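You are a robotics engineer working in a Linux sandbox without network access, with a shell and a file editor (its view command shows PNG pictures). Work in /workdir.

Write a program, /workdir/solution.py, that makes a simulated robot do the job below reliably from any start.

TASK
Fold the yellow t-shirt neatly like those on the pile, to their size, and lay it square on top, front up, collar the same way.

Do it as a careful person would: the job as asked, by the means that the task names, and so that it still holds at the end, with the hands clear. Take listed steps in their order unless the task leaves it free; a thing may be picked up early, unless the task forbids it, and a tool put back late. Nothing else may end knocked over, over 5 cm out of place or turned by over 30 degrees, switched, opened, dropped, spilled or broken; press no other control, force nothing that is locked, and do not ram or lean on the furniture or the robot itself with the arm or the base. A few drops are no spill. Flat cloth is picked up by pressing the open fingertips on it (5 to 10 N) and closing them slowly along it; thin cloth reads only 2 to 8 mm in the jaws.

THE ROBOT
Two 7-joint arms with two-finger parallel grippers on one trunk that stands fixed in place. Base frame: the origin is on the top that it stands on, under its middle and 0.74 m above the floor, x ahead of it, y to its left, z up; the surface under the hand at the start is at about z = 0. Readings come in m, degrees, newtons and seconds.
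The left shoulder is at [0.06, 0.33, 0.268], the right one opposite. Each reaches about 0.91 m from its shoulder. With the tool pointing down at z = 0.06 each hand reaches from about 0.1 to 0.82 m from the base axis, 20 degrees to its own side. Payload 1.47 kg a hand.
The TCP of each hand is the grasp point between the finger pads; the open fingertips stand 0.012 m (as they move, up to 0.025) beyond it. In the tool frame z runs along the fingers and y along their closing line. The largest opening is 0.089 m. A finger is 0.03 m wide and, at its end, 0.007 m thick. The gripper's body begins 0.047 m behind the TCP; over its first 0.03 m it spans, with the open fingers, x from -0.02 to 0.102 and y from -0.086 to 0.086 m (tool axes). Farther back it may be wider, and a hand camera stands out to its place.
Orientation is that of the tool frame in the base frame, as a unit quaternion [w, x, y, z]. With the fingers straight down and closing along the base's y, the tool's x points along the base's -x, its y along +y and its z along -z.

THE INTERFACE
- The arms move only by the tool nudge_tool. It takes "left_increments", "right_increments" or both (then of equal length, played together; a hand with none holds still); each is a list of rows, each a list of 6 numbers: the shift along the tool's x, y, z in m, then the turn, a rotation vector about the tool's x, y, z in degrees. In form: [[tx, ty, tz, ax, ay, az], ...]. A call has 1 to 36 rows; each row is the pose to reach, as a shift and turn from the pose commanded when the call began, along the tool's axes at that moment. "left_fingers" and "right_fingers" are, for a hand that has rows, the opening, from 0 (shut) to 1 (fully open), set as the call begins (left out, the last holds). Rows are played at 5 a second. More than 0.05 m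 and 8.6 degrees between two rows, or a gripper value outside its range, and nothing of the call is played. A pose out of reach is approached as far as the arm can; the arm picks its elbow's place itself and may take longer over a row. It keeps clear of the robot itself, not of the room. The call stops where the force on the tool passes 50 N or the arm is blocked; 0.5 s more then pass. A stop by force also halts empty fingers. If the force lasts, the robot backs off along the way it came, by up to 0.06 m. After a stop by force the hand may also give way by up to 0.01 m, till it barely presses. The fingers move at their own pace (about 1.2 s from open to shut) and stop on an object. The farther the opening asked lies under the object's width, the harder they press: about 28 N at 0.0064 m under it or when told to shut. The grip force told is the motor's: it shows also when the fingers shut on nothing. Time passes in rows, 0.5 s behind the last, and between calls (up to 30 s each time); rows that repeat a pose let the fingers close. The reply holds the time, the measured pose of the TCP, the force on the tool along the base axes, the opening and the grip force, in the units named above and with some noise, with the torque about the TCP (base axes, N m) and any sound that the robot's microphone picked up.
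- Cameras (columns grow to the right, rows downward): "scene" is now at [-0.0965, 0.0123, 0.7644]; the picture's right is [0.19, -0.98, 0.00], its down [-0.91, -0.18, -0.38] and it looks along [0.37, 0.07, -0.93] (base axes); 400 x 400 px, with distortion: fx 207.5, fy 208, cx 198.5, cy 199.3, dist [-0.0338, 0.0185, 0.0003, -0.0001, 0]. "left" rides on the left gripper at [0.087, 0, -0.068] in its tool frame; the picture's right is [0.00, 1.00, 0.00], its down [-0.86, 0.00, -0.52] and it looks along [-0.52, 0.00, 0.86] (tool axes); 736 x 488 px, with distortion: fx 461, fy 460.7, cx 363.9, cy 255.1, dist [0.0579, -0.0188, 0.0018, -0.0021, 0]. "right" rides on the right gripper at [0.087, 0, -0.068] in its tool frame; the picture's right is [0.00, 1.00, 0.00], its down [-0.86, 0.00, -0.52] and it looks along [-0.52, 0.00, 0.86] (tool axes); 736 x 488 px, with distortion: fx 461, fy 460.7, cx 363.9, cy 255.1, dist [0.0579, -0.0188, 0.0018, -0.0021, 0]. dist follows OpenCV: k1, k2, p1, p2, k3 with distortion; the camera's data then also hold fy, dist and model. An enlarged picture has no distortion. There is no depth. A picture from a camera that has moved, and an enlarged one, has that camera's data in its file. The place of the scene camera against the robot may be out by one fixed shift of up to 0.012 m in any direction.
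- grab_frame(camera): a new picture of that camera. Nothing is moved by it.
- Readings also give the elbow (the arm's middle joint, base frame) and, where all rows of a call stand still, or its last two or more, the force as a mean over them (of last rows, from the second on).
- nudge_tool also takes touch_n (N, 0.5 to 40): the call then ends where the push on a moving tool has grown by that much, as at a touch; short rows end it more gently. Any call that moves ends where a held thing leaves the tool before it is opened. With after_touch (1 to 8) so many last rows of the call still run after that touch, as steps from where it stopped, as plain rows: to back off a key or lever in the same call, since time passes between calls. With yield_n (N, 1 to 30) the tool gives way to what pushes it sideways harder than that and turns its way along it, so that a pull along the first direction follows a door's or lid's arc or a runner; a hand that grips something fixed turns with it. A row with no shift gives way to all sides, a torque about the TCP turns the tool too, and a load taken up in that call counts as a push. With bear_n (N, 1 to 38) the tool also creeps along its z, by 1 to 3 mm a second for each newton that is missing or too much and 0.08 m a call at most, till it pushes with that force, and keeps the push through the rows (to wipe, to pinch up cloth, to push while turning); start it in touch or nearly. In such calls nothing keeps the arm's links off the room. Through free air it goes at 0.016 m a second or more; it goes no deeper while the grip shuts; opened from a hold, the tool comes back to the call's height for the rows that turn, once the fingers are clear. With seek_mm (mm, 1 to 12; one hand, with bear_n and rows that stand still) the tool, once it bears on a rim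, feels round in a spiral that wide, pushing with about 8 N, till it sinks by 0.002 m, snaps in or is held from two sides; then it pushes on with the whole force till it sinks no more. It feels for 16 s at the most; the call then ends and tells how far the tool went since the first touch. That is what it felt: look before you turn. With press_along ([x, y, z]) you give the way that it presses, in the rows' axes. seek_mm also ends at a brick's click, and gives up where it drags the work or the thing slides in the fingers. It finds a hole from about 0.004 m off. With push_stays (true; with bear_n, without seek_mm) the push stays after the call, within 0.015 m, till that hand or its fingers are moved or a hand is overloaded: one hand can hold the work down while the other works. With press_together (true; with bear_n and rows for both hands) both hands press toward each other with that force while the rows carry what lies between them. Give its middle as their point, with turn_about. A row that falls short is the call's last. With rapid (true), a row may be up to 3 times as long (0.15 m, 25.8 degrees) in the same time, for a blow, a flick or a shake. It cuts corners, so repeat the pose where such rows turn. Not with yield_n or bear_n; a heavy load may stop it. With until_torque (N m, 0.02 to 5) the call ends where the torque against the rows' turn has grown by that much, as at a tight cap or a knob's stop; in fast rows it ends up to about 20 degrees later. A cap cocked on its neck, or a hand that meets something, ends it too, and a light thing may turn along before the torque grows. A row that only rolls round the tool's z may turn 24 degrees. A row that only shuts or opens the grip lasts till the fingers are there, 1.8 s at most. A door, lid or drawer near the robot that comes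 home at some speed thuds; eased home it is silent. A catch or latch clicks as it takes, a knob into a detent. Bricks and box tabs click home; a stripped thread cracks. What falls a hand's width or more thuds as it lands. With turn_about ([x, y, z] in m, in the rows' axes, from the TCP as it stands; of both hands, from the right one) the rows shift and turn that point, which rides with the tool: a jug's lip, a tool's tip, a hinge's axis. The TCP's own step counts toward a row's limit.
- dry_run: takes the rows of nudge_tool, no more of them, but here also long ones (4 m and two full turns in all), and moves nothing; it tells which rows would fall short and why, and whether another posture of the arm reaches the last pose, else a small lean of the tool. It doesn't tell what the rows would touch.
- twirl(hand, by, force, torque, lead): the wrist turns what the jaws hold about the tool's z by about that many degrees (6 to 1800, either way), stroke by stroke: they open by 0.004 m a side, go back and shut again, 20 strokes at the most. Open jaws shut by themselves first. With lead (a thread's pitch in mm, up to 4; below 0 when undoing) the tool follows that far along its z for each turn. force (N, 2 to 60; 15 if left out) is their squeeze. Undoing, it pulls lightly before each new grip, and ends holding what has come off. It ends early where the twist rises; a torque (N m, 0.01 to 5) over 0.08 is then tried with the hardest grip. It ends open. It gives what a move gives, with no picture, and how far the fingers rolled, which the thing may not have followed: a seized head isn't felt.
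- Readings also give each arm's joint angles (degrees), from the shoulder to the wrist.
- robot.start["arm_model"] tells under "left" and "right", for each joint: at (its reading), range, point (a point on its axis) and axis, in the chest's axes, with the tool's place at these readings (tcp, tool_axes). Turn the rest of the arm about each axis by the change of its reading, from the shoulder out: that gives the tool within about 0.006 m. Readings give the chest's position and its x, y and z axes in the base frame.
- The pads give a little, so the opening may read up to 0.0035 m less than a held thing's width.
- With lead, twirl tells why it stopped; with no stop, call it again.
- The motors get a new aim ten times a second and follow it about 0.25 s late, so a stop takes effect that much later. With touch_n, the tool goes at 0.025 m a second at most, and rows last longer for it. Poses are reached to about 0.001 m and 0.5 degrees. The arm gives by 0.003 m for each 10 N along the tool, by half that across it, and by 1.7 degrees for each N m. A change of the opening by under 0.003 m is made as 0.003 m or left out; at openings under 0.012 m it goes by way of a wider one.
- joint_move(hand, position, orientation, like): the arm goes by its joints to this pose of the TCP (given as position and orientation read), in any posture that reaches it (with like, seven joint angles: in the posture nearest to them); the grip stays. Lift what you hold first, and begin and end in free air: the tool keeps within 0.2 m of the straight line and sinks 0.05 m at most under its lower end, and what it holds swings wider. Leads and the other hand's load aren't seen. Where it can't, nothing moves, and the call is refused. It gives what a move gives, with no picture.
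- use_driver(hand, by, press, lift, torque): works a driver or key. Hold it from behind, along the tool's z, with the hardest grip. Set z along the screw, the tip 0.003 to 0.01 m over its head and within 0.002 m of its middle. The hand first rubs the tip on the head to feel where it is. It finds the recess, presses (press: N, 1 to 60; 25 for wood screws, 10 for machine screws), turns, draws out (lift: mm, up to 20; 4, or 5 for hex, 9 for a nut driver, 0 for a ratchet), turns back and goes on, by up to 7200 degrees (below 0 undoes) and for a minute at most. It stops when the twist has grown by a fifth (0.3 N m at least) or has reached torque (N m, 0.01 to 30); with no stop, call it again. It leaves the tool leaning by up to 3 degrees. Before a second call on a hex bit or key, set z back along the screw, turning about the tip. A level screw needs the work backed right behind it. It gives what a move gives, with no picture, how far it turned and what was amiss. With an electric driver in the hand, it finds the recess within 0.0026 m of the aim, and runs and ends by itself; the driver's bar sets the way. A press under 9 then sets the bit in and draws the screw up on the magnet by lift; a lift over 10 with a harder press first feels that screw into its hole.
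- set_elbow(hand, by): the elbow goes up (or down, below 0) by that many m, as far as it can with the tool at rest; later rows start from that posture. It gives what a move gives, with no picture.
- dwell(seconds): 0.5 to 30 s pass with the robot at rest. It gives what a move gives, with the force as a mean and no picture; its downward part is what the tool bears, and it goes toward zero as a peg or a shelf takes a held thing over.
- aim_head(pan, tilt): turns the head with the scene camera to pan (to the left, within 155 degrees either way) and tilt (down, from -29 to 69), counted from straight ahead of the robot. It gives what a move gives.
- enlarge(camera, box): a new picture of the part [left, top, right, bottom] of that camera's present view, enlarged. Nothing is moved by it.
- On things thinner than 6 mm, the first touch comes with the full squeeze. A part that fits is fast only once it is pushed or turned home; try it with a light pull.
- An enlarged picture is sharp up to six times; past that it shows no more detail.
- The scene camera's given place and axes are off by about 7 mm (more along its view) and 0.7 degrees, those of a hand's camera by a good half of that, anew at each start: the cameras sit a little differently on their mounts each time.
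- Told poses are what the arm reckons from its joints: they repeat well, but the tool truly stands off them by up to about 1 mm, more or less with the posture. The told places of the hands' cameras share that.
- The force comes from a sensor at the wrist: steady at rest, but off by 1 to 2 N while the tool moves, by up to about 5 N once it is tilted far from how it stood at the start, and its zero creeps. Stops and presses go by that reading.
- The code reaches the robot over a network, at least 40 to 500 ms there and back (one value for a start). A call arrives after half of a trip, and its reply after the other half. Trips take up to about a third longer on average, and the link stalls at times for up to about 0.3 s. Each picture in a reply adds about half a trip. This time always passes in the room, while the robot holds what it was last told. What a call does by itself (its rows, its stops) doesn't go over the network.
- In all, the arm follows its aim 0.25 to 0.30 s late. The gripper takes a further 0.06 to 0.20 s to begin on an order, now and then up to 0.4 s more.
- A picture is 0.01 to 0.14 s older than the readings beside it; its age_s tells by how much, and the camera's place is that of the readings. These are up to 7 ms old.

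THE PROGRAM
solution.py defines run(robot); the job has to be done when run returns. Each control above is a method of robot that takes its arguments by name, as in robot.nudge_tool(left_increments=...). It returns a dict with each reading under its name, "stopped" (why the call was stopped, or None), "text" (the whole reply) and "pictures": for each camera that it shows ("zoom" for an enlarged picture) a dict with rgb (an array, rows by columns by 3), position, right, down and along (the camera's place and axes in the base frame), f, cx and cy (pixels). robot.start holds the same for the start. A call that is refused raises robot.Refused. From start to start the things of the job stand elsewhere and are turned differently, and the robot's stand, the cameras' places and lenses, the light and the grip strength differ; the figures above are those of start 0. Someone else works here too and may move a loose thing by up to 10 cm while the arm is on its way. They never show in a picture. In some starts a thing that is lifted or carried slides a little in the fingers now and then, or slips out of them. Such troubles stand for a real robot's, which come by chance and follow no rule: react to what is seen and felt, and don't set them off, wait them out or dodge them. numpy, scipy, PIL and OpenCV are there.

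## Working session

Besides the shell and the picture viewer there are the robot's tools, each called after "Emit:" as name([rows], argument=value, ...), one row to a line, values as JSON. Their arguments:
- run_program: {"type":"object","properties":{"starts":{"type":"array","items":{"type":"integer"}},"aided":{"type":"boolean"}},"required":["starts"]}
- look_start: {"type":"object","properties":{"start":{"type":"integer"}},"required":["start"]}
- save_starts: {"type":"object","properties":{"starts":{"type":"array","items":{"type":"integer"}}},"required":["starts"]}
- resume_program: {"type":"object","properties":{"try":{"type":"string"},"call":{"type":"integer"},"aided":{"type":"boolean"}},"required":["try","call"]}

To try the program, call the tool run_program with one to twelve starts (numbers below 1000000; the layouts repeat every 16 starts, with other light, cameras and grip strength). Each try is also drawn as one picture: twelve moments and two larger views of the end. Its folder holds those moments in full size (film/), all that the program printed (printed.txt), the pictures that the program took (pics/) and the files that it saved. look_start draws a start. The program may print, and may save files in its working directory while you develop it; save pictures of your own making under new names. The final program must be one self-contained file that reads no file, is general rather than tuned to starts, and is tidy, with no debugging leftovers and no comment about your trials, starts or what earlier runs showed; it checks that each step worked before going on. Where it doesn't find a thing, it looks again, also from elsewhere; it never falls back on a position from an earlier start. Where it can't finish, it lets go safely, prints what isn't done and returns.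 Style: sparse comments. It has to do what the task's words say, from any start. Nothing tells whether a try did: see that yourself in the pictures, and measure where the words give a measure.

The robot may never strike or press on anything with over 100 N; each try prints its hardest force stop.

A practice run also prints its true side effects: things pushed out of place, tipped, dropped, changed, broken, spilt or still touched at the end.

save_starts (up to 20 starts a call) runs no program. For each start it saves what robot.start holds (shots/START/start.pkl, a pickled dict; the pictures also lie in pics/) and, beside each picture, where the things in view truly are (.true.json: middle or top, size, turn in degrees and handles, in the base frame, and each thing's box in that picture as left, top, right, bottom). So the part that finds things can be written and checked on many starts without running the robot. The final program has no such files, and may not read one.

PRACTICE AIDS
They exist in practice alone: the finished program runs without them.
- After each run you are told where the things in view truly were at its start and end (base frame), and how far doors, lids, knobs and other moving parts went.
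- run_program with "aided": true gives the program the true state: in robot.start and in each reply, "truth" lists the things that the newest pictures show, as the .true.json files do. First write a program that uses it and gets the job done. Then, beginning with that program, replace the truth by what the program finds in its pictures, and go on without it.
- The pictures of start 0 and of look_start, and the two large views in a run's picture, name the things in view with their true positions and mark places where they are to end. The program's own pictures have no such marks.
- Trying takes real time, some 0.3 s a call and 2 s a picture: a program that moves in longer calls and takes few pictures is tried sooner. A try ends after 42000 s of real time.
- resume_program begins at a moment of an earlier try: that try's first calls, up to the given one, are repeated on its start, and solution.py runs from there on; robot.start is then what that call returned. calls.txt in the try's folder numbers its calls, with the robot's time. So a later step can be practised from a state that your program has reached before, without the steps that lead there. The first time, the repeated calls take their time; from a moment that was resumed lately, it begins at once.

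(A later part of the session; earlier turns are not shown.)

```bash
cd /workdir/dev; wc -l p1.py p2.py p3.py p4.py p5.py dbg.py e10.py; cat e10.py; cat dbg.py
```

```text
  294 p1.py
  104 p2.py
  371 p3.py
  163 p4.py
  173 p5.py
   99 dbg.py
   17 e10.py
 1221 total


def run(robot):
    w = Job(robot)
    try:
        w.set_up()
        last = frame = None
        for k in range(6):
            cloth = see(w, last, frame)
            step, *args = w.next_step(cloth, last, frame)
            log("STEP", step.__name__)
            last, frame = step, step(*args)
            DATA.setdefault('frames', []).append((step.__name__, frame.neck, frame.heading))
            if last == w.stack: end(w); break
        print("done")
    except Exception as e:
        log(traceback.format_exc()); print("failed", e)


import time, json, pickle, traceback
_LOG = open("log.txt", "w"); _T0 = time.time(); CALLS = []; DATA = {"looks": [], "calls": CALLS}
np.set_printoptions(precision=3, suppress=True, linewidth=200)
def log(*a):
    print(*a, file=_LOG, flush=True)
def show(arms, tag):
    s = arms.state
    log("%s t=%.1f real=%.0f %s" % (tag, s["time_s"], time.time() - _T0, (s["stopped"] or "")[:130]))
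    for h in HANDS:
        p = arms.pose(h)
        log("   %s %.3f %.3f %.3f h%.0f l(%.0f,%.0f) F%s w%.4f g%.0f q%s sw%.2f ex%.2f" % (h[0], *p, s[h + "_force"], s[h + "_width"], s[h + "_grip_force"], [int(q) for q in s[h + "_joint angles"]], arms.swivel(h), s[h + "_elbow"][0]))
def truth(state):
    return {t["name"].replace("folded ", "").split()[0]: t for t in state.get("truth", [])}
STARTS = {(257,192):0,(288,33):1,(373,3):2,(288,-124):3,(245,-19):4,(357,56):5,(294,-147):6,(196,-92):7,(304,-205):8,(211,-178):9,(281,13):10,(306,-14):11,(267,-53):12,(208,156):13,(288,-153):14,(291,259):15}
def which(state):
    c = truth(state)["yellow"]["centre"]
    return min(STARTS.items(), key=lambda kv: abs(kv[0][0] - c[0] * 1000) + abs(kv[0][1] - c[1] * 1000))[1]
_call, _play = Arms.call, Arms.play
def call(self, name, **args):
    reply = _call(self, name, **args)
    self.n = getattr(self, "n", 0) + 1
    if "truth" in reply and reply["truth"]: self.truth = truth(reply)
    if "left_position" in reply: CALLS.append((name, args, {k: v for k, v in reply.items() if k not in ("pictures", "truth")}))
    if name in ("set_elbow", "joint_move"): show(self, "#%d %s %s" % (self.n, name, args["hand"]))
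    if name == "nudge_tool":
        show(self, "#%d %s rows=%d" % (self.n, {k: round(v, 2) for k, v in args.items() if not k.endswith("increments")}, len(args.get("left_increments") or args.get("right_increments"))))
    return reply
def play(self, paths, opening=None, **options):
    count = len(next(iter(paths.values())))
    f = faults(self.table, {h: paths[h] if h in paths else np.tile(self.pose(h), (count, 1)) for h in HANDS})
    if f.max() > 0.006: log("   FAULTS", f.max(0), {h[0]: p[np.argmax(f.max(1))].round(2).tolist() for h, p in paths.items()})
    out = _play(self, paths, opening, **options)
    for h, p in paths.items():
        e = self.pose(h) - p[-1]
        if "touch_n" not in options and (norm(e[:3]) > 0.005 or norm(e[3:]) > 3): log("   SHORT", h, e, " | ".join(x for x in self.state.get("text", "").split("\n") if not x.startswith(("left_", "right_", "time", "chest", "head", "truth")))[:400])
    return out
Arms.call, Arms.play = call, play
def keep(w, tag, picture=None, cloth=None, **more):
    Y = getattr(w.arms, "truth", {}).get("yellow")
    log("==", tag, "call", w.arms.n, Y, more)
    DATA["looks"].append(dict(tag=tag, picture=picture, truth=getattr(w.arms, "truth", None), fix=w.eyes.fix, wood=w.eyes.wood, table=w.table, scene=w.eyes.scene, outline=None if cloth is None else cloth.outline, **more))
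    pickle.dump(DATA, open("data.pkl", "wb"))
_zoom = Eyes.zoom
def zoom(self, points):
    self.last = _zoom(self, points)
    return self.last
Eyes.zoom = zoom
def snap(w, tag="hang"):
    P = np.array([w.arms.pose(h)[:3] for h in HANDS]); m = P.mean(0)
    pts = np.vstack([joined(m[:2] + 0.2 * SQUARE, 0), P + (0, 0, 0.03)])
    keep(w, tag, w.eyes.zoom(pts))


TAGS = {"spread": "cuffs laid", "by_hem": "hem laid", "by_shoulders": "shoulders laid", "tuck": "strip"}
def see(w, last, frame):
    name = last and last.__name__
    if GHOST and last:
        g = Grid(frame.at(0, 0.2), 0.4, 0.0015)
        shape = {"spread": np.array([(.21, .19), (.15, .435), (-.15, .435), (-.21, .19)]), "tuck": STRIP}.get(name, SHIRT)
        return Cloth(g, g.draw(frame.at(*shape.T)), frame)
    cloth = w.look()
    keep(w, TAGS.get(name, "start"), w.eyes.shirt, cloth, pile=(w.pile.neck, w.pile.heading, w.pile.width, w.pile.length), frame=None if frame is None else (frame.neck, frame.heading))
    if cloth.boat and last: log("FLAWS flat", cloth.as_flat(cloth.boat)[1], "strip", cloth.as_strip(cloth.boat, w.pile.width)[1])
    return cloth
def end(w):
    if GHOST: return
    P = w.pile
    w.eyes.look()
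    keep(w, "end", w.eyes.zoom(joined(P.at(0, 0.11) + 0.17 * SQUARE, 0.05)), pile=(P.neck, P.heading, P.width, P.length))
_plan = Lay.plan
def plan(self, spots, lead):
    t = time.process_time(); p = _plan(self, spots, lead)
    log("PLAN cost %.3f" % p.cost, p.line, {h: int(o) for h, o in p.offsets.items()}, p.frame.neck, p.frame.heading, p.facing, "crowd %.3f" % self.costs[np.argmin(norm(self.frames.neck - p.frame.neck) + abs(self.frames.heading - p.frame.heading))], "cpu %.1f" % (time.process_time() - t))
    return p
Lay.plan = plan
_moved = Eyes.moved
def moved(self, test, z):
    if GHOST: return False
    m = _moved(self, test, z)
    if m: log("MOVED", test.__name__)
    if test is blue:
        P = np.array([self.arms.pose(h)[:3] for h in HANDS]); m0 = P.mean(0)
        DATA["looks"].append(dict(tag="hang stack", picture=self.zoom(np.vstack([joined(m0[:2] + 0.13 * SQUARE, 0.06), P + (0, 0, 0.03)])), truth=getattr(self.arms, "truth", None)))
    return m
Eyes.moved = moved
_cloth = Eyes.cloth
def cloth(self, *a):
    c = _cloth(self, *a); self.shirt = self.last
    return c
Eyes.cloth = cloth
_tauten = Worker.tauten
def tauten(self, most, step):
    a = self.line()[4]; f = self.arms.force("right") - self.arms.force("left")
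    b = _tauten(self, most, step)
    log("TAUT from %.3f to %.3f pull %.1f" % (a, b, dot((self.arms.force("right") - self.arms.force("left") - f)[:2], unit(self.line()[3] + 90)) / 2))
    return b
Worker.tauten = tauten
```

```bash
cd /workdir/dev; cat p5.py
```

```text
FOLD = 0.237            # from the neck down to the cross fold
HANG = 0.395            # of the shirt below the hands, held by its hem or shoulders
TUCK_BITE, STACK_BITE = 0.04, 0.06      # the jaws' opening before they pinch
HALF = 0.077            # from the middle line to the pinch for the first side fold
PANEL = 0.156           # from that pinch to the other side fold
TOE = 7                 # fingers that point inward keep the tucked sides shut while the strip hangs
PRELEAN = 12

# The hands' paths as they lay the cloth: how far they have still to go, and their height.
CUFFS_PATH = [(0.26, 0.35), (0.27, 0.285), (0.13, 0.215), (0.02, 0.13), (0, 0.02)]
FLAT_PATH = [(HANG + 0.035, HANG + 0.065), (HANG + 0.04, HANG + 0.015), (HANG - 0.02, HANG - 0.03), (0.04, 0.035), (0, 0.018)]
TUCK_PATH = [(PANEL - 0.18, PANEL + 0.19), (PANEL - 0.058, PANEL + 0.065), (PANEL + 0.03, PANEL - 0.005),
             (PANEL - 0.03, PANEL - 0.025), (0.04, 0.04), (0, 0.014)]
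DROP = FOLD - STACK_BITE / 2
STACK_PATH = [(DROP - 0.01, PILE_TOP + DROP + 0.06), (DROP + 0.01, PILE_TOP + DROP + 0.01), (DROP - 0.04, PILE_TOP + DROP - 0.025),
              (0.03, PILE_TOP + 0.038), (0, PILE_TOP + 0.021)]


class Job(Worker):
    """The steps of the job. Each returns the frame in which it has left the shirt."""

    def stack_lay(self):
        return Lay(self.table, STACK_PATH, 0.14, Frame([self.pile.at(0, 0.206)], [self.pile.heading + 180]), np.zeros(1))

    def tuck_lays(self):
        """The lays for a shirt held along its left and along its right side."""
        half = np.array([(0.195, -0.025), (0.225, 0.005), (0.225, 0.14), (0.195, 0.17)])
        footprint = np.vstack([half, half[::-1] * (-1, 1)])
        room = placements(self.table, self.pile, footprint, (0.19 * BOTH, -0.06))
        stack = self.stack_lay()

        def stacking(frames, side):
            ends, costs = (frames.at(0, -0.015), frames.at(0, 0.125)), []
            for order in BOTH:
                start, lay = line_between(*ends[::order], 0.015), lines_along(stack.frames, -order * side, stack.width, STACK_PATH[::2])
                costs.append(least_cost(self.table, start, *lay) + 5 * least_cost(self.table, start))
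            return np.min(costs, 0)

        return {side: Lay(self.table, TUCK_PATH, 0.37, *room, lambda frames, side=side: stacking(frames, side)) for side in BOTH}

    def spread(self, cloth):
        """Lifts a heap by its two farthest ends, which are the sleeves as a rule, and draws it out."""
        cloth = self.look_behind(cloth)
        ends = cloth.ends()
        inward = np.array([cloth.inward(end) for end in ends])

        def hem_pinch(frames):
            corners = frames.at(0.125, 0.19), frames.at(-0.125, 0.19)
            return np.min([least_cost(self.table, line_between(*corners[::order], 0), skew=90) for order in BOTH], 0)

        footprint = np.array([(0.21, -0.03), (0.15, 0.26), (-0.15, 0.26), (-0.21, -0.03)])
        room = placements(self.table, self.pile, footprint, (0.21 * BOTH, -0.02))
        plan = Lay(self.table, CUFFS_PATH, 0.41, *room, hem_pinch).plan(ends + 0.015 * inward, self.pile.up)
        bends = [np.clip(wrap(angle(inward[np.argmin(norm(ends - tips[:2]))]) - plan.line[3] - 90, 180), -25, 25)
                 for tips in tips_of(plan.line).values()]
        self.pinch(plan, 0.012, 0.03, 0.0025, bends=bends)
        self.held = plan.offsets
        self.lift(plan.line[:2], plan.lines(plan.line[4], CUFFS_PATH)[0])
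        width = self.tauten(0.52 - plan.line[4], 0.045)
        self.carry(plan.lines(width - 0.01, CUFFS_PATH))
        self.let_go()
        return Frame(plan.frame.at(0, 0.22 - LENGTH), plan.frame.heading)

    def lay_flat(self, spots, lead, toward, by_hem):
        """Hangs the shirt by its hem or its shoulders and lays it out where its sides can be tucked under."""
        def shirt(frames):
            return Frame(frames.at(0, HANG if by_hem else HANG - LENGTH), frames.heading + 180 * by_hem)

        tucks = [(side, lay.best(facing)) for side, lay in self.tuck_lays().items() for facing in BOTH]

        def tucking(frames):
            costs = []
            for side, tuck in tucks:
                if tuck:
                    edge = Frame(shirt(frames).at(side * HALF, 0.225), shirt(frames).heading + 90 * side)
                    start, first = lines_along(edge, tuck.facing, 0.37, [(0, 0)])[0], tuck.lines(0.37, TUCK_PATH)[0]
                    costs.append(tuck.cost + least_cost(self.table, start, (start + first) / 2, first))
            return np.min(costs, 0)

        footprint = SHIRT + (0, 0.04) * (SHIRT[:, 1:] == LENGTH) + (0, HANG - LENGTH)
        if by_hem:
            footprint = (0, HANG) - SHIRT + (0, 0.035) * (SHIRT[:, 1:] == 0)
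        room = placements(self.table, self.pile, footprint, (0.14 * BOTH, 0))
        plan = Lay(self.table, FLAT_PATH, norm(spots[0] - spots[1]), *room, tucking, skew=90).plan(spots, lead)
        inward = toward - spots.mean(0)
        self.pinch(plan, 0.012, 0.04, 0.0032, retry=0.008 * inward / norm(inward))
        self.lift(toward, plan.lines(plan.line[4], FLAT_PATH)[0])
        self.carry(plan.lines(plan.line[4], FLAT_PATH), step=0.025)
        self.let_go()
        return shirt(plan.frame)

    def by_hem(self, cloth, frame):
        corners = np.array([cloth.farthest(0.7 * side * frame.across - frame.up) for side in BOTH])
        hem = Frame(corners.mean(0), angle(corners[0] - corners[1]) - 90)
        spots = cloth.edge(hem.at(BOTH * (norm(corners[0] - corners[1]) / 2 - 0.032), -0.08), -hem.up, 0.028)
        return self.lay_flat(spots, -hem.up, hem.at(0, -0.15), True)

    def by_shoulders(self, cloth, frame, turn_over=False):
        spots = cloth.edge(frame.at(0.1 * BOTH, 0.15), frame.up, 0.022)
        return self.lay_flat(spots, -frame.up if turn_over else frame.up, frame.at(0, 0.17), False)

    def tuck(self, cloth, frame):
        """Hangs the shirt along one side fold, and lays it down in an S so that both sides end underneath."""
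        choices = []
        for side, lay in self.tuck_lays().items():
            spots = np.array([cloth.edge(frame.at(side * HALF, 0.2), way * frame.up, 0.026) for way in BOTH])
            try:
                choices.append((lay.plan(spots, side * frame.across), side, frame.local(spots.mean(0))[1]))
            except Trouble:
                continue
        if not choices:
            raise Trouble("the hands cannot tuck the sides under from there")
        plan, side, middle = min(choices, key=lambda choice: choice[0].cost)
        self.pinch(plan, 0.012, TUCK_BITE, 0.0032)
        self.lift(plan.line[:2] - 0.15 * side * frame.across, plan.lines(plan.line[4], TUCK_PATH)[0])
        self.carry(plan.lines(self.tauten(0.04, 0.003), TUCK_PATH), step=0.02)
        self.let_go(away=(*(0.04 * plan.frame.up), 0.006), opening=0.025)
        return Frame(plan.frame.at(-side * middle, HALF - TUCK_BITE / 2), plan.frame.heading - 90 * side)

    def stack(self, cloth, frame):
        """Lifts the strip at its middle, so that it folds in half, and lays it on the pile."""
        rims = np.array([cloth.edge(frame.at(0, FOLD), side * frame.across) for side in BOTH])
        inset = min(0.022, (norm(rims[0] - rims[1]) - 0.13) / 2)
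        plan = self.stack_lay().plan(rims - np.outer(BOTH, inset * frame.across), -frame.up)
        hanging = plan.lines(plan.line[4], STACK_PATH)
        leans = eased(self.table, poses_on(np.array(hanging), plan.offsets, (TOE, TOE)), {}, stiff=True)
        toes = [min(over(dot(leans[hand][:, 4:], unit(hanging[0][3] - 90 * SIDE[hand])).mean() - TOE), PRELEAN) for hand in HANDS]
        self.pinch(plan, 0.016, STACK_BITE, 0.006, force=8, toes=toes)
        width = self.line()[4]
        self.lift(plan.line[:2], plan.lines(width, STACK_PATH)[0], TOE)
        self.arms.stay(HANDS, 3)
        if self.eyes.moved(blue, PILE_TOP):
            self.carry([joined(plan.line[:2], self.line()[2], plan.line[3], width)], TOE)
            self.eyes.look()
            self.pile = self.eyes.pile()
            plan.frame = self.stack_lay().frames[0]
        self.carry(plan.lines(width, STACK_PATH), TOE, step=0.02)
        self.let_go(away=(*(0.025 * plan.frame.up), 0.02), opening=0.032)
        return self.pile

    def look(self):
        """Finds the pile and the shirt, turning the head where they are not in sight."""
        for pan in (25, -25, 0):
            self.eyes.look()
            try:
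                cloth = self.eyes.cloth()
                if not self.pile or inside(self.pile.corners, cloth.outline).max() < 0.03:
                    self.pile = self.eyes.pile()
                return cloth
            except Trouble as trouble:
                missing = trouble
                self.arms.call("aim_head", pan=pan, tilt=60)
        raise missing

    def next_step(self, cloth, last, frame):
        """Chooses a step from how the shirt lies and from the last step. Returns it and its arguments."""
        if last == self.spread:
            return self.by_hem, cloth, frame
        if cloth.boat:
            strip, flaws = cloth.as_strip(cloth.boat, self.pile.width)
            if flaws.max() < 1:
                return self.stack, cloth, strip
        if cloth.boat or frame:
            frame, flaws = cloth.as_flat(cloth.boat or frame)
            if flaws.max() < 1:
                return (self.tuck, cloth, frame) if cloth.boat else (self.by_shoulders, cloth, frame, True)
            if last == self.by_hem:
                return self.by_shoulders, cloth, frame
            if last == self.by_shoulders:
                return self.by_hem, cloth, frame
        return self.spread, cloth
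```

```bash
cd /workdir/dev; cat p1.py p2.py
```

```text
"""Spread the yellow t-shirt front up, tuck its sides under, and lay it on the pile folded in half."""
import cv2
import numpy as np
from scipy import linalg, ndimage, optimize, stats
from scipy.spatial.transform import Rotation

HANDS = ("left", "right")
SIDE = {"left": 1, "right": -1}
BASE = {"left": np.array([0.06, 0.33]), "right": np.array([0.06, -0.33])}
SHOULDER_Z = 0.268
UPPER_ARM, FOREARM = 0.298, 0.351
TIP = 0.0243            # fingertips beyond the TCP, with the jaws nearly shut
WRIST = 0.271           # fingertips to the wrist, along the tool
WRIST_OFFSET = 0.076
MAX_TWIST = 166.0       # of the hand against the arm's direction
OPEN = 0.089

# Balls that stand for the robot's shape: x, y, z and radius.
HAND_BALLS = np.array([[0, 0, -0.02, 0.022], [0, 0.035, -0.08, 0.028], [0, -0.035, -0.08, 0.028],
                       [0, 0, -0.12, 0.045], [0.082, 0, -0.1, 0.035], [0, 0, -0.19, 0.047], [0, 0, -0.27, 0.055]])
FIXED_BALLS = {hand: np.array([[0, 0, z, 0.035] for z in np.arange(0.02, 0.4, 0.06)] + [[-0.08, 0, 0.78, 0.09]]
                              + [[*base, z, 0.07] for base in BASE.values() for z in (0.04, 0.15)]
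                              + [[*base, 0.26, 0.085 if owner == hand else 0.1] for owner, base in BASE.items()])
               for hand in HANDS}


class Trouble(Exception):
    """A step did not work."""


def unit(deg):
    return np.stack([np.cos(np.radians(deg)), np.sin(np.radians(deg))], -1)


def angle(v):
    return np.degrees(np.arctan2(v[..., 1], v[..., 0]))


def wrap(deg, period=360.0):
    return (deg + period / 2) % period - period / 2


def norm(v):
    return np.sqrt(np.sum(np.square(v), -1))


def dot(a, b):
    return np.sum(a * b, -1)


def left_of(v):
    return np.stack([-v[..., 1], v[..., 0]], -1)


def over(x):
    return np.maximum(x, 0)


def joined(*parts):
    """Joins vectors and numbers along the last axis; the first part is a vector."""
    parts = [np.asarray(part, float) for part in parts]
    shape = np.broadcast_shapes(parts[0].shape[:-1], *(part.shape for part in parts[1:]))
    return np.concatenate([np.broadcast_to(parts[0], shape + parts[0].shape[-1:]),
                           *(np.broadcast_to(part, shape)[..., None] for part in parts[1:])], -1)


def inside(polygon, points):
    """How far the points lie inside a convex polygon; negative outside."""
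    edges = np.roll(polygon, -1, 0) - polygon
    normals = left_of(edges) / norm(edges)[:, None] * np.sign(dot(left_of(edges[0]), edges[1]))
    return np.min(points @ normals.T - dot(polygon, normals), -1)


# A pose is [x, y, z of the fingertips, heading of the hand camera, lean of the fingers along x and y].

def axes(poses):
    """The tool's x, y and z axes, as rows."""
    lean = np.radians(poses[..., 4:])
    tilt = norm(lean)
    z = joined(np.sinc(tilt / np.pi)[..., None] * lean, -np.cos(tilt))
    flat = joined(unit(poses[..., 3]), 0)
    x = flat - (dot(flat, z) / (1 - z[..., 2]))[..., None] * (z - (0, 0, 1))
    return np.stack([x, np.cross(z, x), z], -2)


def azimuth(hand, xy):
    return angle(np.asarray(xy)[..., :2] - BASE[hand])


def skeleton(hand, tips, pointing):
    """Elbow and wrist from the shoulder, and by how much the arm is overstretched or the elbow swings back."""
    flange = tips - (*BASE[hand], SHOULDER_Z) - WRIST * pointing
    out = joined(flange[..., :2] / norm(flange[..., :2])[..., None], 0)
    aside = out - pointing * dot(out, pointing)[..., None]
    wrist = flange - WRIST_OFFSET * aside / norm(aside)[..., None]
    span = norm(wrist)
    rise = np.arctan2(wrist[..., 2], dot(wrist, out)) + np.arccos(
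        np.clip((UPPER_ARM ** 2 + span ** 2 - FOREARM ** 2) / (2 * UPPER_ARM * span), -1, 1))
    elbow = UPPER_ARM * joined(out[..., :2] * np.cos(rise)[..., None], np.sin(rise))
    return elbow, wrist, over(span - 0.635) + over(0.125 - span) + over(-0.135 - dot(elbow, out))


def upright(hand, tips, heading):
    """The most upright poses in reach."""
    out = unit(azimuth(hand, tips))
    tilts = np.arange(-36.0, 46.0, 3.0)
    pointing = joined(out[..., None, :] * np.sin(np.radians(tilts))[:, None], -np.cos(np.radians(tilts)))
    strain = skeleton(hand, np.asarray(tips)[..., None, :], pointing)[2]
    tilt = tilts[np.argmin(strain + 2e-4 * abs(tilts), -1)]
    return joined(tips, heading, tilt * out[..., 0], tilt * out[..., 1])


def overlap(a, b):
    """How deep two sets of balls reach into each other."""
    a, b = a[..., :, None, :], b[..., None, :, :]
    return np.max(a[..., 3] + b[..., 3] - norm(a[..., :3] - b[..., :3]), (-1, -2))


def faults(table, poses, slack=0):
    """Everything that speaks against these poses of the hands, in metres. The slack is room that they can still make between them."""
    found, balls = [], []
    for hand, pose in poses.items():
        frame = axes(pose)
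        elbow, wrist, strain = skeleton(hand, pose[..., :3], frame[..., 2, :])
        grip = joined(pose[..., None, :3] + HAND_BALLS[:, :3] @ frame, HAND_BALLS[:, 3])
        links = np.stack([elbow * 0.5] + [elbow + t * (wrist - elbow) for t in (0, 0.25, 0.5, 0.75, 1)], -2)
        balls.append(np.concatenate([grip, joined(links + (*BASE[hand], SHOULDER_Z), 0.06)], -2))
        twist = abs(pose[..., 3] - angle(wrist))
        beyond = np.max(grip[..., 3] - inside(table, grip[..., :2]), -1)
        found += [3 * strain, over(overlap(grip, FIXED_BALLS[hand]) + 0.02), 0.003 * over(twist - MAX_TWIST), 3 * over(beyond)]
    if len(balls) == 2:
        depth = overlap(*balls) - slack
        found.append(over(depth + 0.02) + 5 * over(depth - 0.025))
    return np.stack(found, -1)


def eased(table, wished, still, level=False, stiff=False):
    """Bends the headings and leans of the paths as far as their faults demand.

    The hands in still stand where they are. With level, the fingertips end at one height.
    With stiff, the hands give way mainly by leaning along their closing lines.
    """
    hands, start = list(wished), np.stack(list(wished.values()), 1)
    count, size = len(start), 3 * len(hands)

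    def poses(bend):
        bent = start + np.concatenate([0 * bend, bend], -1)
        return {hand: bent[..., k, :] for k, hand in enumerate(hands)}

    def errors(bend):
        paths = poses(bend)
        rest = {hand: np.broadcast_to(pose, bend.shape[:-2] + (6,)) for hand, pose in still.items()}
        tilts = [dot(path[..., 4:], left_of(unit(path[..., 3]))) for path in paths.values()]
        uneven = 5 * level * (np.arange(count) == count - 1)[:, None] * np.stack(tilts, -1)
        twists = 0.5 * bend[..., 0], 1.5 * dot(bend[..., 1:], unit(start[..., 3]))
        return np.concatenate([1000 * faults(table, {**paths, **rest}), uneven, *(stiff * twist for twist in twists)], -1)

    if abs(errors(np.zeros((count, len(hands), 3)))).max() < 1:
        return wished
    smooth = np.kron(np.vstack([0.1 * np.eye(count), 0.4 * (np.eye(count) - np.eye(count, k=-1))]), np.eye(size))

    def residuals(x):
        return np.concatenate([errors(x.reshape(count, -1, 3)).ravel(), smooth @ x])

    def slopes(x):
        tries = errors(x.reshape(count, -1, 3) + 0.2 * np.eye(size + 1, size).reshape(size + 1, 1, -1, 3))
        return np.vstack([linalg.block_diag(*np.moveaxis(tries[:-1] - tries[-1], 0, -1) / 0.2), smooth])

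    plain = np.stack([upright(hand, path[:, :3], path[:, 3]) - path for hand, path in wished.items()], 1)[..., 3:]
    first = min((share * plain.ravel() for share in (0, 0.5, 1)), key=lambda x: norm(residuals(x)))
    best = optimize.least_squares(residuals, first, slopes, x_scale=10, ftol=2e-4, max_nfev=50)
    return poses(best.x.reshape(count, -1, 3))


def stepped(now, goals, step, turn):
    """Cuts the hands' ways from now through their goals into rows of limited size."""
    keys = np.stack([np.vstack([now[hand], *way]) for hand, way in goals.items()], 1)
    rows = []
    for a, b in zip(keys, keys[1:]):
        tilt = np.radians(np.maximum(norm(a[:, 4:]), norm(b[:, 4:])))
        swing = norm((b - a)[:, 3:]) * np.sqrt(1 + np.sin(tilt / 2))
        count = max(1, int(np.ceil(max(norm((b - a)[:, :3]).max() / step, swing.max() / turn))))
        rows += list(np.linspace(a, b, count + 1)[1:])
    return dict(zip(goals, np.moveaxis(rows, 1, 0)))


class Arms:
    """Moves the two hands through poses in the base frame."""

    def __init__(self, robot, table):
        self.robot = robot
        self.table = table
        self.state = robot.start

    def call(self, name, **args):
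        reply = getattr(self.robot, name)(**args)
        if "left_position" in reply:
            self.state = reply
        return reply

    def frame(self, hand):
        w, x, y, z = self.state[hand + "_orientation"]
        return np.array(self.state[hand + "_position"]), Rotation.from_quat([x, y, z, w])

    def pose(self, hand):
        tcp, turn = self.frame(hand)
        axis = turn.apply([0, 0, 1])
        lean = axis[:2] / max(norm(axis[:2]), 1e-9) * np.degrees(np.arccos(np.clip(-axis[2], -1, 1)))
        erect = Rotation.from_rotvec([-lean[1], lean[0], 0], degrees=True) * turn
        rough = azimuth(hand, tcp) + SIDE[hand] * self.state[hand + "_joint angles"][6]
        heading = rough + wrap(angle(erect.apply([1, 0, 0])) - rough)
        return np.array([*(tcp + TIP * axis), heading, *lean])

    def poses(self):
        return {hand: self.pose(hand) for hand in HANDS}

    def width(self, hand):
        return self.state[hand + "_width"]

    def force(self, hand):
        return np.array(self.state[hand + "_force"])

    def play(self, paths, opening=None, **options):
        """Runs one pose a row. Returns why the robot stopped, or None."""
        for first in range(0, max(map(len, paths.values())), 36):
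            args = dict(options)
            for hand, path in paths.items():
                tcp, turn = self.frame(hand)
                path = path[first:first + 36]
                frames = axes(path)
                shifts = turn.inv().apply(path[:, :3] - TIP * frames[:, 2] - tcp)
                turns = (turn.inv() * Rotation.from_matrix(frames.transpose(0, 2, 1))).as_rotvec(degrees=True)
                args[hand + "_increments"] = np.hstack([shifts, turns]).tolist()
                if opening is not None:
                    args[hand + "_fingers"] = opening / OPEN
            stopped = self.call("nudge_tool", **args)["stopped"]
            if stopped:
                return stopped
        return None

    def swivel(self, hand):
        """How far the elbow has drifted from its highest place."""
        pose = self.pose(hand)
        elbow = skeleton(hand, pose[:3], axes(pose)[2])[0] + (*BASE[hand], SHOULDER_Z)
        return norm(elbow - self.state[hand + "_elbow"])

    def raise_elbows(self, paths):
        """Takes the drift out of an elbow that could swing back into the room on this path."""
        for hand, path in paths.items():
            room = skeleton(hand, path[:, :3], axes(path)[:, 2])[0][:, 0].min() + BASE[hand][0]
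            if self.swivel(hand) > np.clip(room + 0.03, 0.025, 0.09):
                self.call("set_elbow", hand=hand, by=0.15)

    def move(self, goals, opening=None, step=0.045, level=False, stiff=False, **options):
        """Takes each hand through its list of poses, in step with the other."""
        now = self.poses()
        still = {hand: now[hand] for hand in HANDS if hand not in goals}
        paths = eased(self.table, stepped(now, goals, step, 6.5), still, level, stiff)
        drift = np.max([abs(np.gradient(azimuth(hand, np.vstack([now[hand], path])))[1:])
                        * np.interp(norm(path[:, :2] - BASE[hand]), (0.3, 0.45), (1, 0.3))
                        for hand, path in paths.items()], 0)
        legs = (np.cumsum(drift) * 0.999 / (drift.sum() + 1e-9) * np.ceil(drift.sum() / 22)).astype(int)
        for rows in np.split(np.arange(len(legs)), np.flatnonzero(np.diff(legs)) + 1):
            leg = {hand: path[rows] for hand, path in paths.items()}
            self.raise_elbows(leg)
            stopped = self.play(stepped(self.poses(), leg, 0.046, 8.2), opening, **options)
            if stopped:
                return stopped
        return None

    def travel(self, hand, pose):
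        """Takes an empty hand through free air, and ends with the elbow at its highest."""
        ends = np.array([self.pose(hand), pose])
        ways, reach = np.linspace(*azimuth(hand, ends), 12), np.linspace(*norm(ends[:, :2] - BASE[hand]), 12)
        arc = np.linspace(*ends, 12)
        arc[:, :2] = BASE[hand] + reach[:, None] * unit(ways)
        risk = faults(self.table, {name: arc if name == hand else np.tile(self.pose(name), (12, 1)) for name in HANDS}).sum(-1)
        if risk.max() < risk[[0, -1]].max() + 0.005:
            frame = axes(pose)
            x, y, z, w = Rotation.from_matrix(frame.T).as_quat()
            like = [-SIDE[hand] * ways[-1], -20, 0, 120, 0, 80, SIDE[hand] * (pose[3] - ways[-1])]
            try:
                return self.call("joint_move", hand=hand, position=(pose[:3] - TIP * frame[2]).tolist(),
                                 orientation=[w, x, y, z], like=like)["stopped"]
            except self.robot.Refused:
                pass
        return self.move({hand: [pose]})

    def stay(self, hands, rows, opening=None, **options):
        for hand in hands:
            options[hand + "_increments"] = [[0.0] * 6] * rows
            if opening is not None:
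                options[hand + "_fingers"] = opening / OPEN
        return self.call("nudge_tool", **options)["stopped"]


def project(camera, points):
    turn = np.array([camera["right"], camera["down"], camera["along"]])
    x, y, z = np.moveaxis((points - np.asarray(camera["position"])) @ turn.T, -1, 0)
    x, y = x / np.maximum(z, 1e-3), y / np.maximum(z, 1e-3)
    if camera.get("dist") is not None:
        k1, k2, p1, p2, k3 = camera["dist"]
        r2 = np.minimum(x * x + y * y, 3.0)
        scale = 1 + k1 * r2 + k2 * r2 ** 2 + k3 * r2 ** 3
        x, y = (x * scale + 2 * p1 * x * y + p2 * (r2 + 2 * x * x),
                y * scale + p1 * (r2 + 2 * y * y) + 2 * p2 * x * y)
    return np.stack([camera["f"] * x + camera["cx"], camera.get("fy", camera["f"]) * y + camera["cy"]], -1)


def corrected(camera, fix):
    turn = Rotation.from_rotvec(fix[3:])
    return {**camera, "position": camera["position"] + fix[:3],
            **{name: turn.apply(camera[name]) for name in ("right", "down", "along")}}


def sample(picture, points):
    uv = project(picture, points).astype(np.float32)
    return cv2.remap(picture["rgb"], uv[..., 0], uv[..., 1], cv2.INTER_LINEAR)


def tint(rgb):
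    """Logarithms of red over green, blue over green, and green."""
    log = np.log(cv2.GaussianBlur(rgb.astype(np.float32), (0, 0), 0.7) + 4)
    return np.stack([log[..., 0] - log[..., 1], log[..., 2] - log[..., 1], log[..., 1]], -1)


def disc(radius):
    return cv2.getStructuringElement(cv2.MORPH_ELLIPSE, (2 * radius + 1,) * 2)


def opened(mask, radius):
    return cv2.morphologyEx(mask.astype(np.uint8), cv2.MORPH_OPEN, disc(radius)) > 0


def closed(mask, radius):
    return cv2.morphologyEx(mask.astype(np.uint8), cv2.MORPH_CLOSE, disc(radius)) > 0


def largest(mask):
    labels, count = ndimage.label(mask)
    return labels == 1 + np.argmax(np.bincount(labels.ravel())[1:]) if count else mask


class Grid:
    """A square raster on the table: rows run along x, columns along y."""

    def __init__(self, centre, half, cell):
        self.cell = cell
        self.origin = np.asarray(centre, float) - half
        self.size = int(round(2 * half / cell))
        self.xy = self.origin + cell * np.moveaxis(np.indices((self.size,) * 2), 0, -1)

    def draw(self, polygon):
        mask = np.zeros((self.size,) * 2, np.uint8)
        corners = np.round((polygon - self.origin)[:, ::-1] / self.cell * 16).astype(np.int32)
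        return cv2.fillPoly(mask, [corners], 1, shift=4) > 0

    def outline(self, mask):
        contours, _ = cv2.findContours(mask.astype(np.uint8), cv2.RETR_EXTERNAL, cv2.CHAIN_APPROX_NONE)
        return self.origin + self.cell * max(contours, key=len)[:, 0, ::-1]

    def read(self, values, points):
        index = np.moveaxis((points - self.origin) / self.cell, -1, 0)
        return ndimage.map_coordinates(values, index, order=1, mode="nearest")


def find_table(picture):
    """The table top's corners and its tint."""
    grid = Grid((0.25, 0.0), 1.0, 0.005)
    colour = tint(sample(picture, joined(grid.xy, 0)))
    wood = np.median(colour[np.all(abs(grid.xy - (0.32, 0)) < (0.2, 0.3), -1)], 0)
    smooth = cv2.GaussianBlur(colour, (0, 0), 1.0)
    edge = np.sqrt(sum(np.sum(g ** 2, -1) for g in np.gradient(smooth, axis=(0, 1))))
    top = largest(opened(np.all(abs(colour - wood) < (0.08, 0.1, 0.45), -1) & (edge < 0.025), 3))
    centre, size, turn = cv2.minAreaRect(grid.xy[top].astype(np.float32))
    return cv2.boxPoints((centre, (size[0] + 0.015, size[1] + 0.015), turn)).astype(float), wood


def find_tips(picture, pose):
    """Where an edge of the shut fingertips is, where the picture shows it, and how well it matches."""
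    across, along = np.meshgrid(0.0005 * np.arange(-120, 121), 0.0005 * np.arange(-150, 91))
    points = pose[:3] + joined([-0.007], across, along) @ axes(pose)
    light = sample(picture, points).max(-1).astype(np.float32)
    dark = -np.clip(light / max(np.percentile(light, 70), 1), 0.35, 0.7)
    y, z = across[90:166, 80:161], along[90:166, 80:161]
    shape = (abs(y) < 0.006) & (z < 0) | (abs(y) < 0.013) & (z < -0.0125)
    score = cv2.matchTemplate(dark.astype(np.float32), shape.astype(np.float32), cv2.TM_CCOEFF_NORMED)
    row, column = np.unravel_index(np.argmax(score), score.shape)
    return points[150, 120], points[row + 60, column + 40], score.max()


def camera_fix(sightings):
    """The shift and turn of the scene camera that explain where the fingertips were seen."""
    def errors(fix):
        misses = [(project(corrected(picture, fix), true) - project(picture, seen)) / picture["f"] / 0.0015
                  for picture, true, seen in sightings]
        return np.concatenate([*misses, fix[:3] / 0.008, fix[3:] / 0.012])
    return optimize.least_squares(errors, np.zeros(6), x_scale=0.01, loss="soft_l1").x
```

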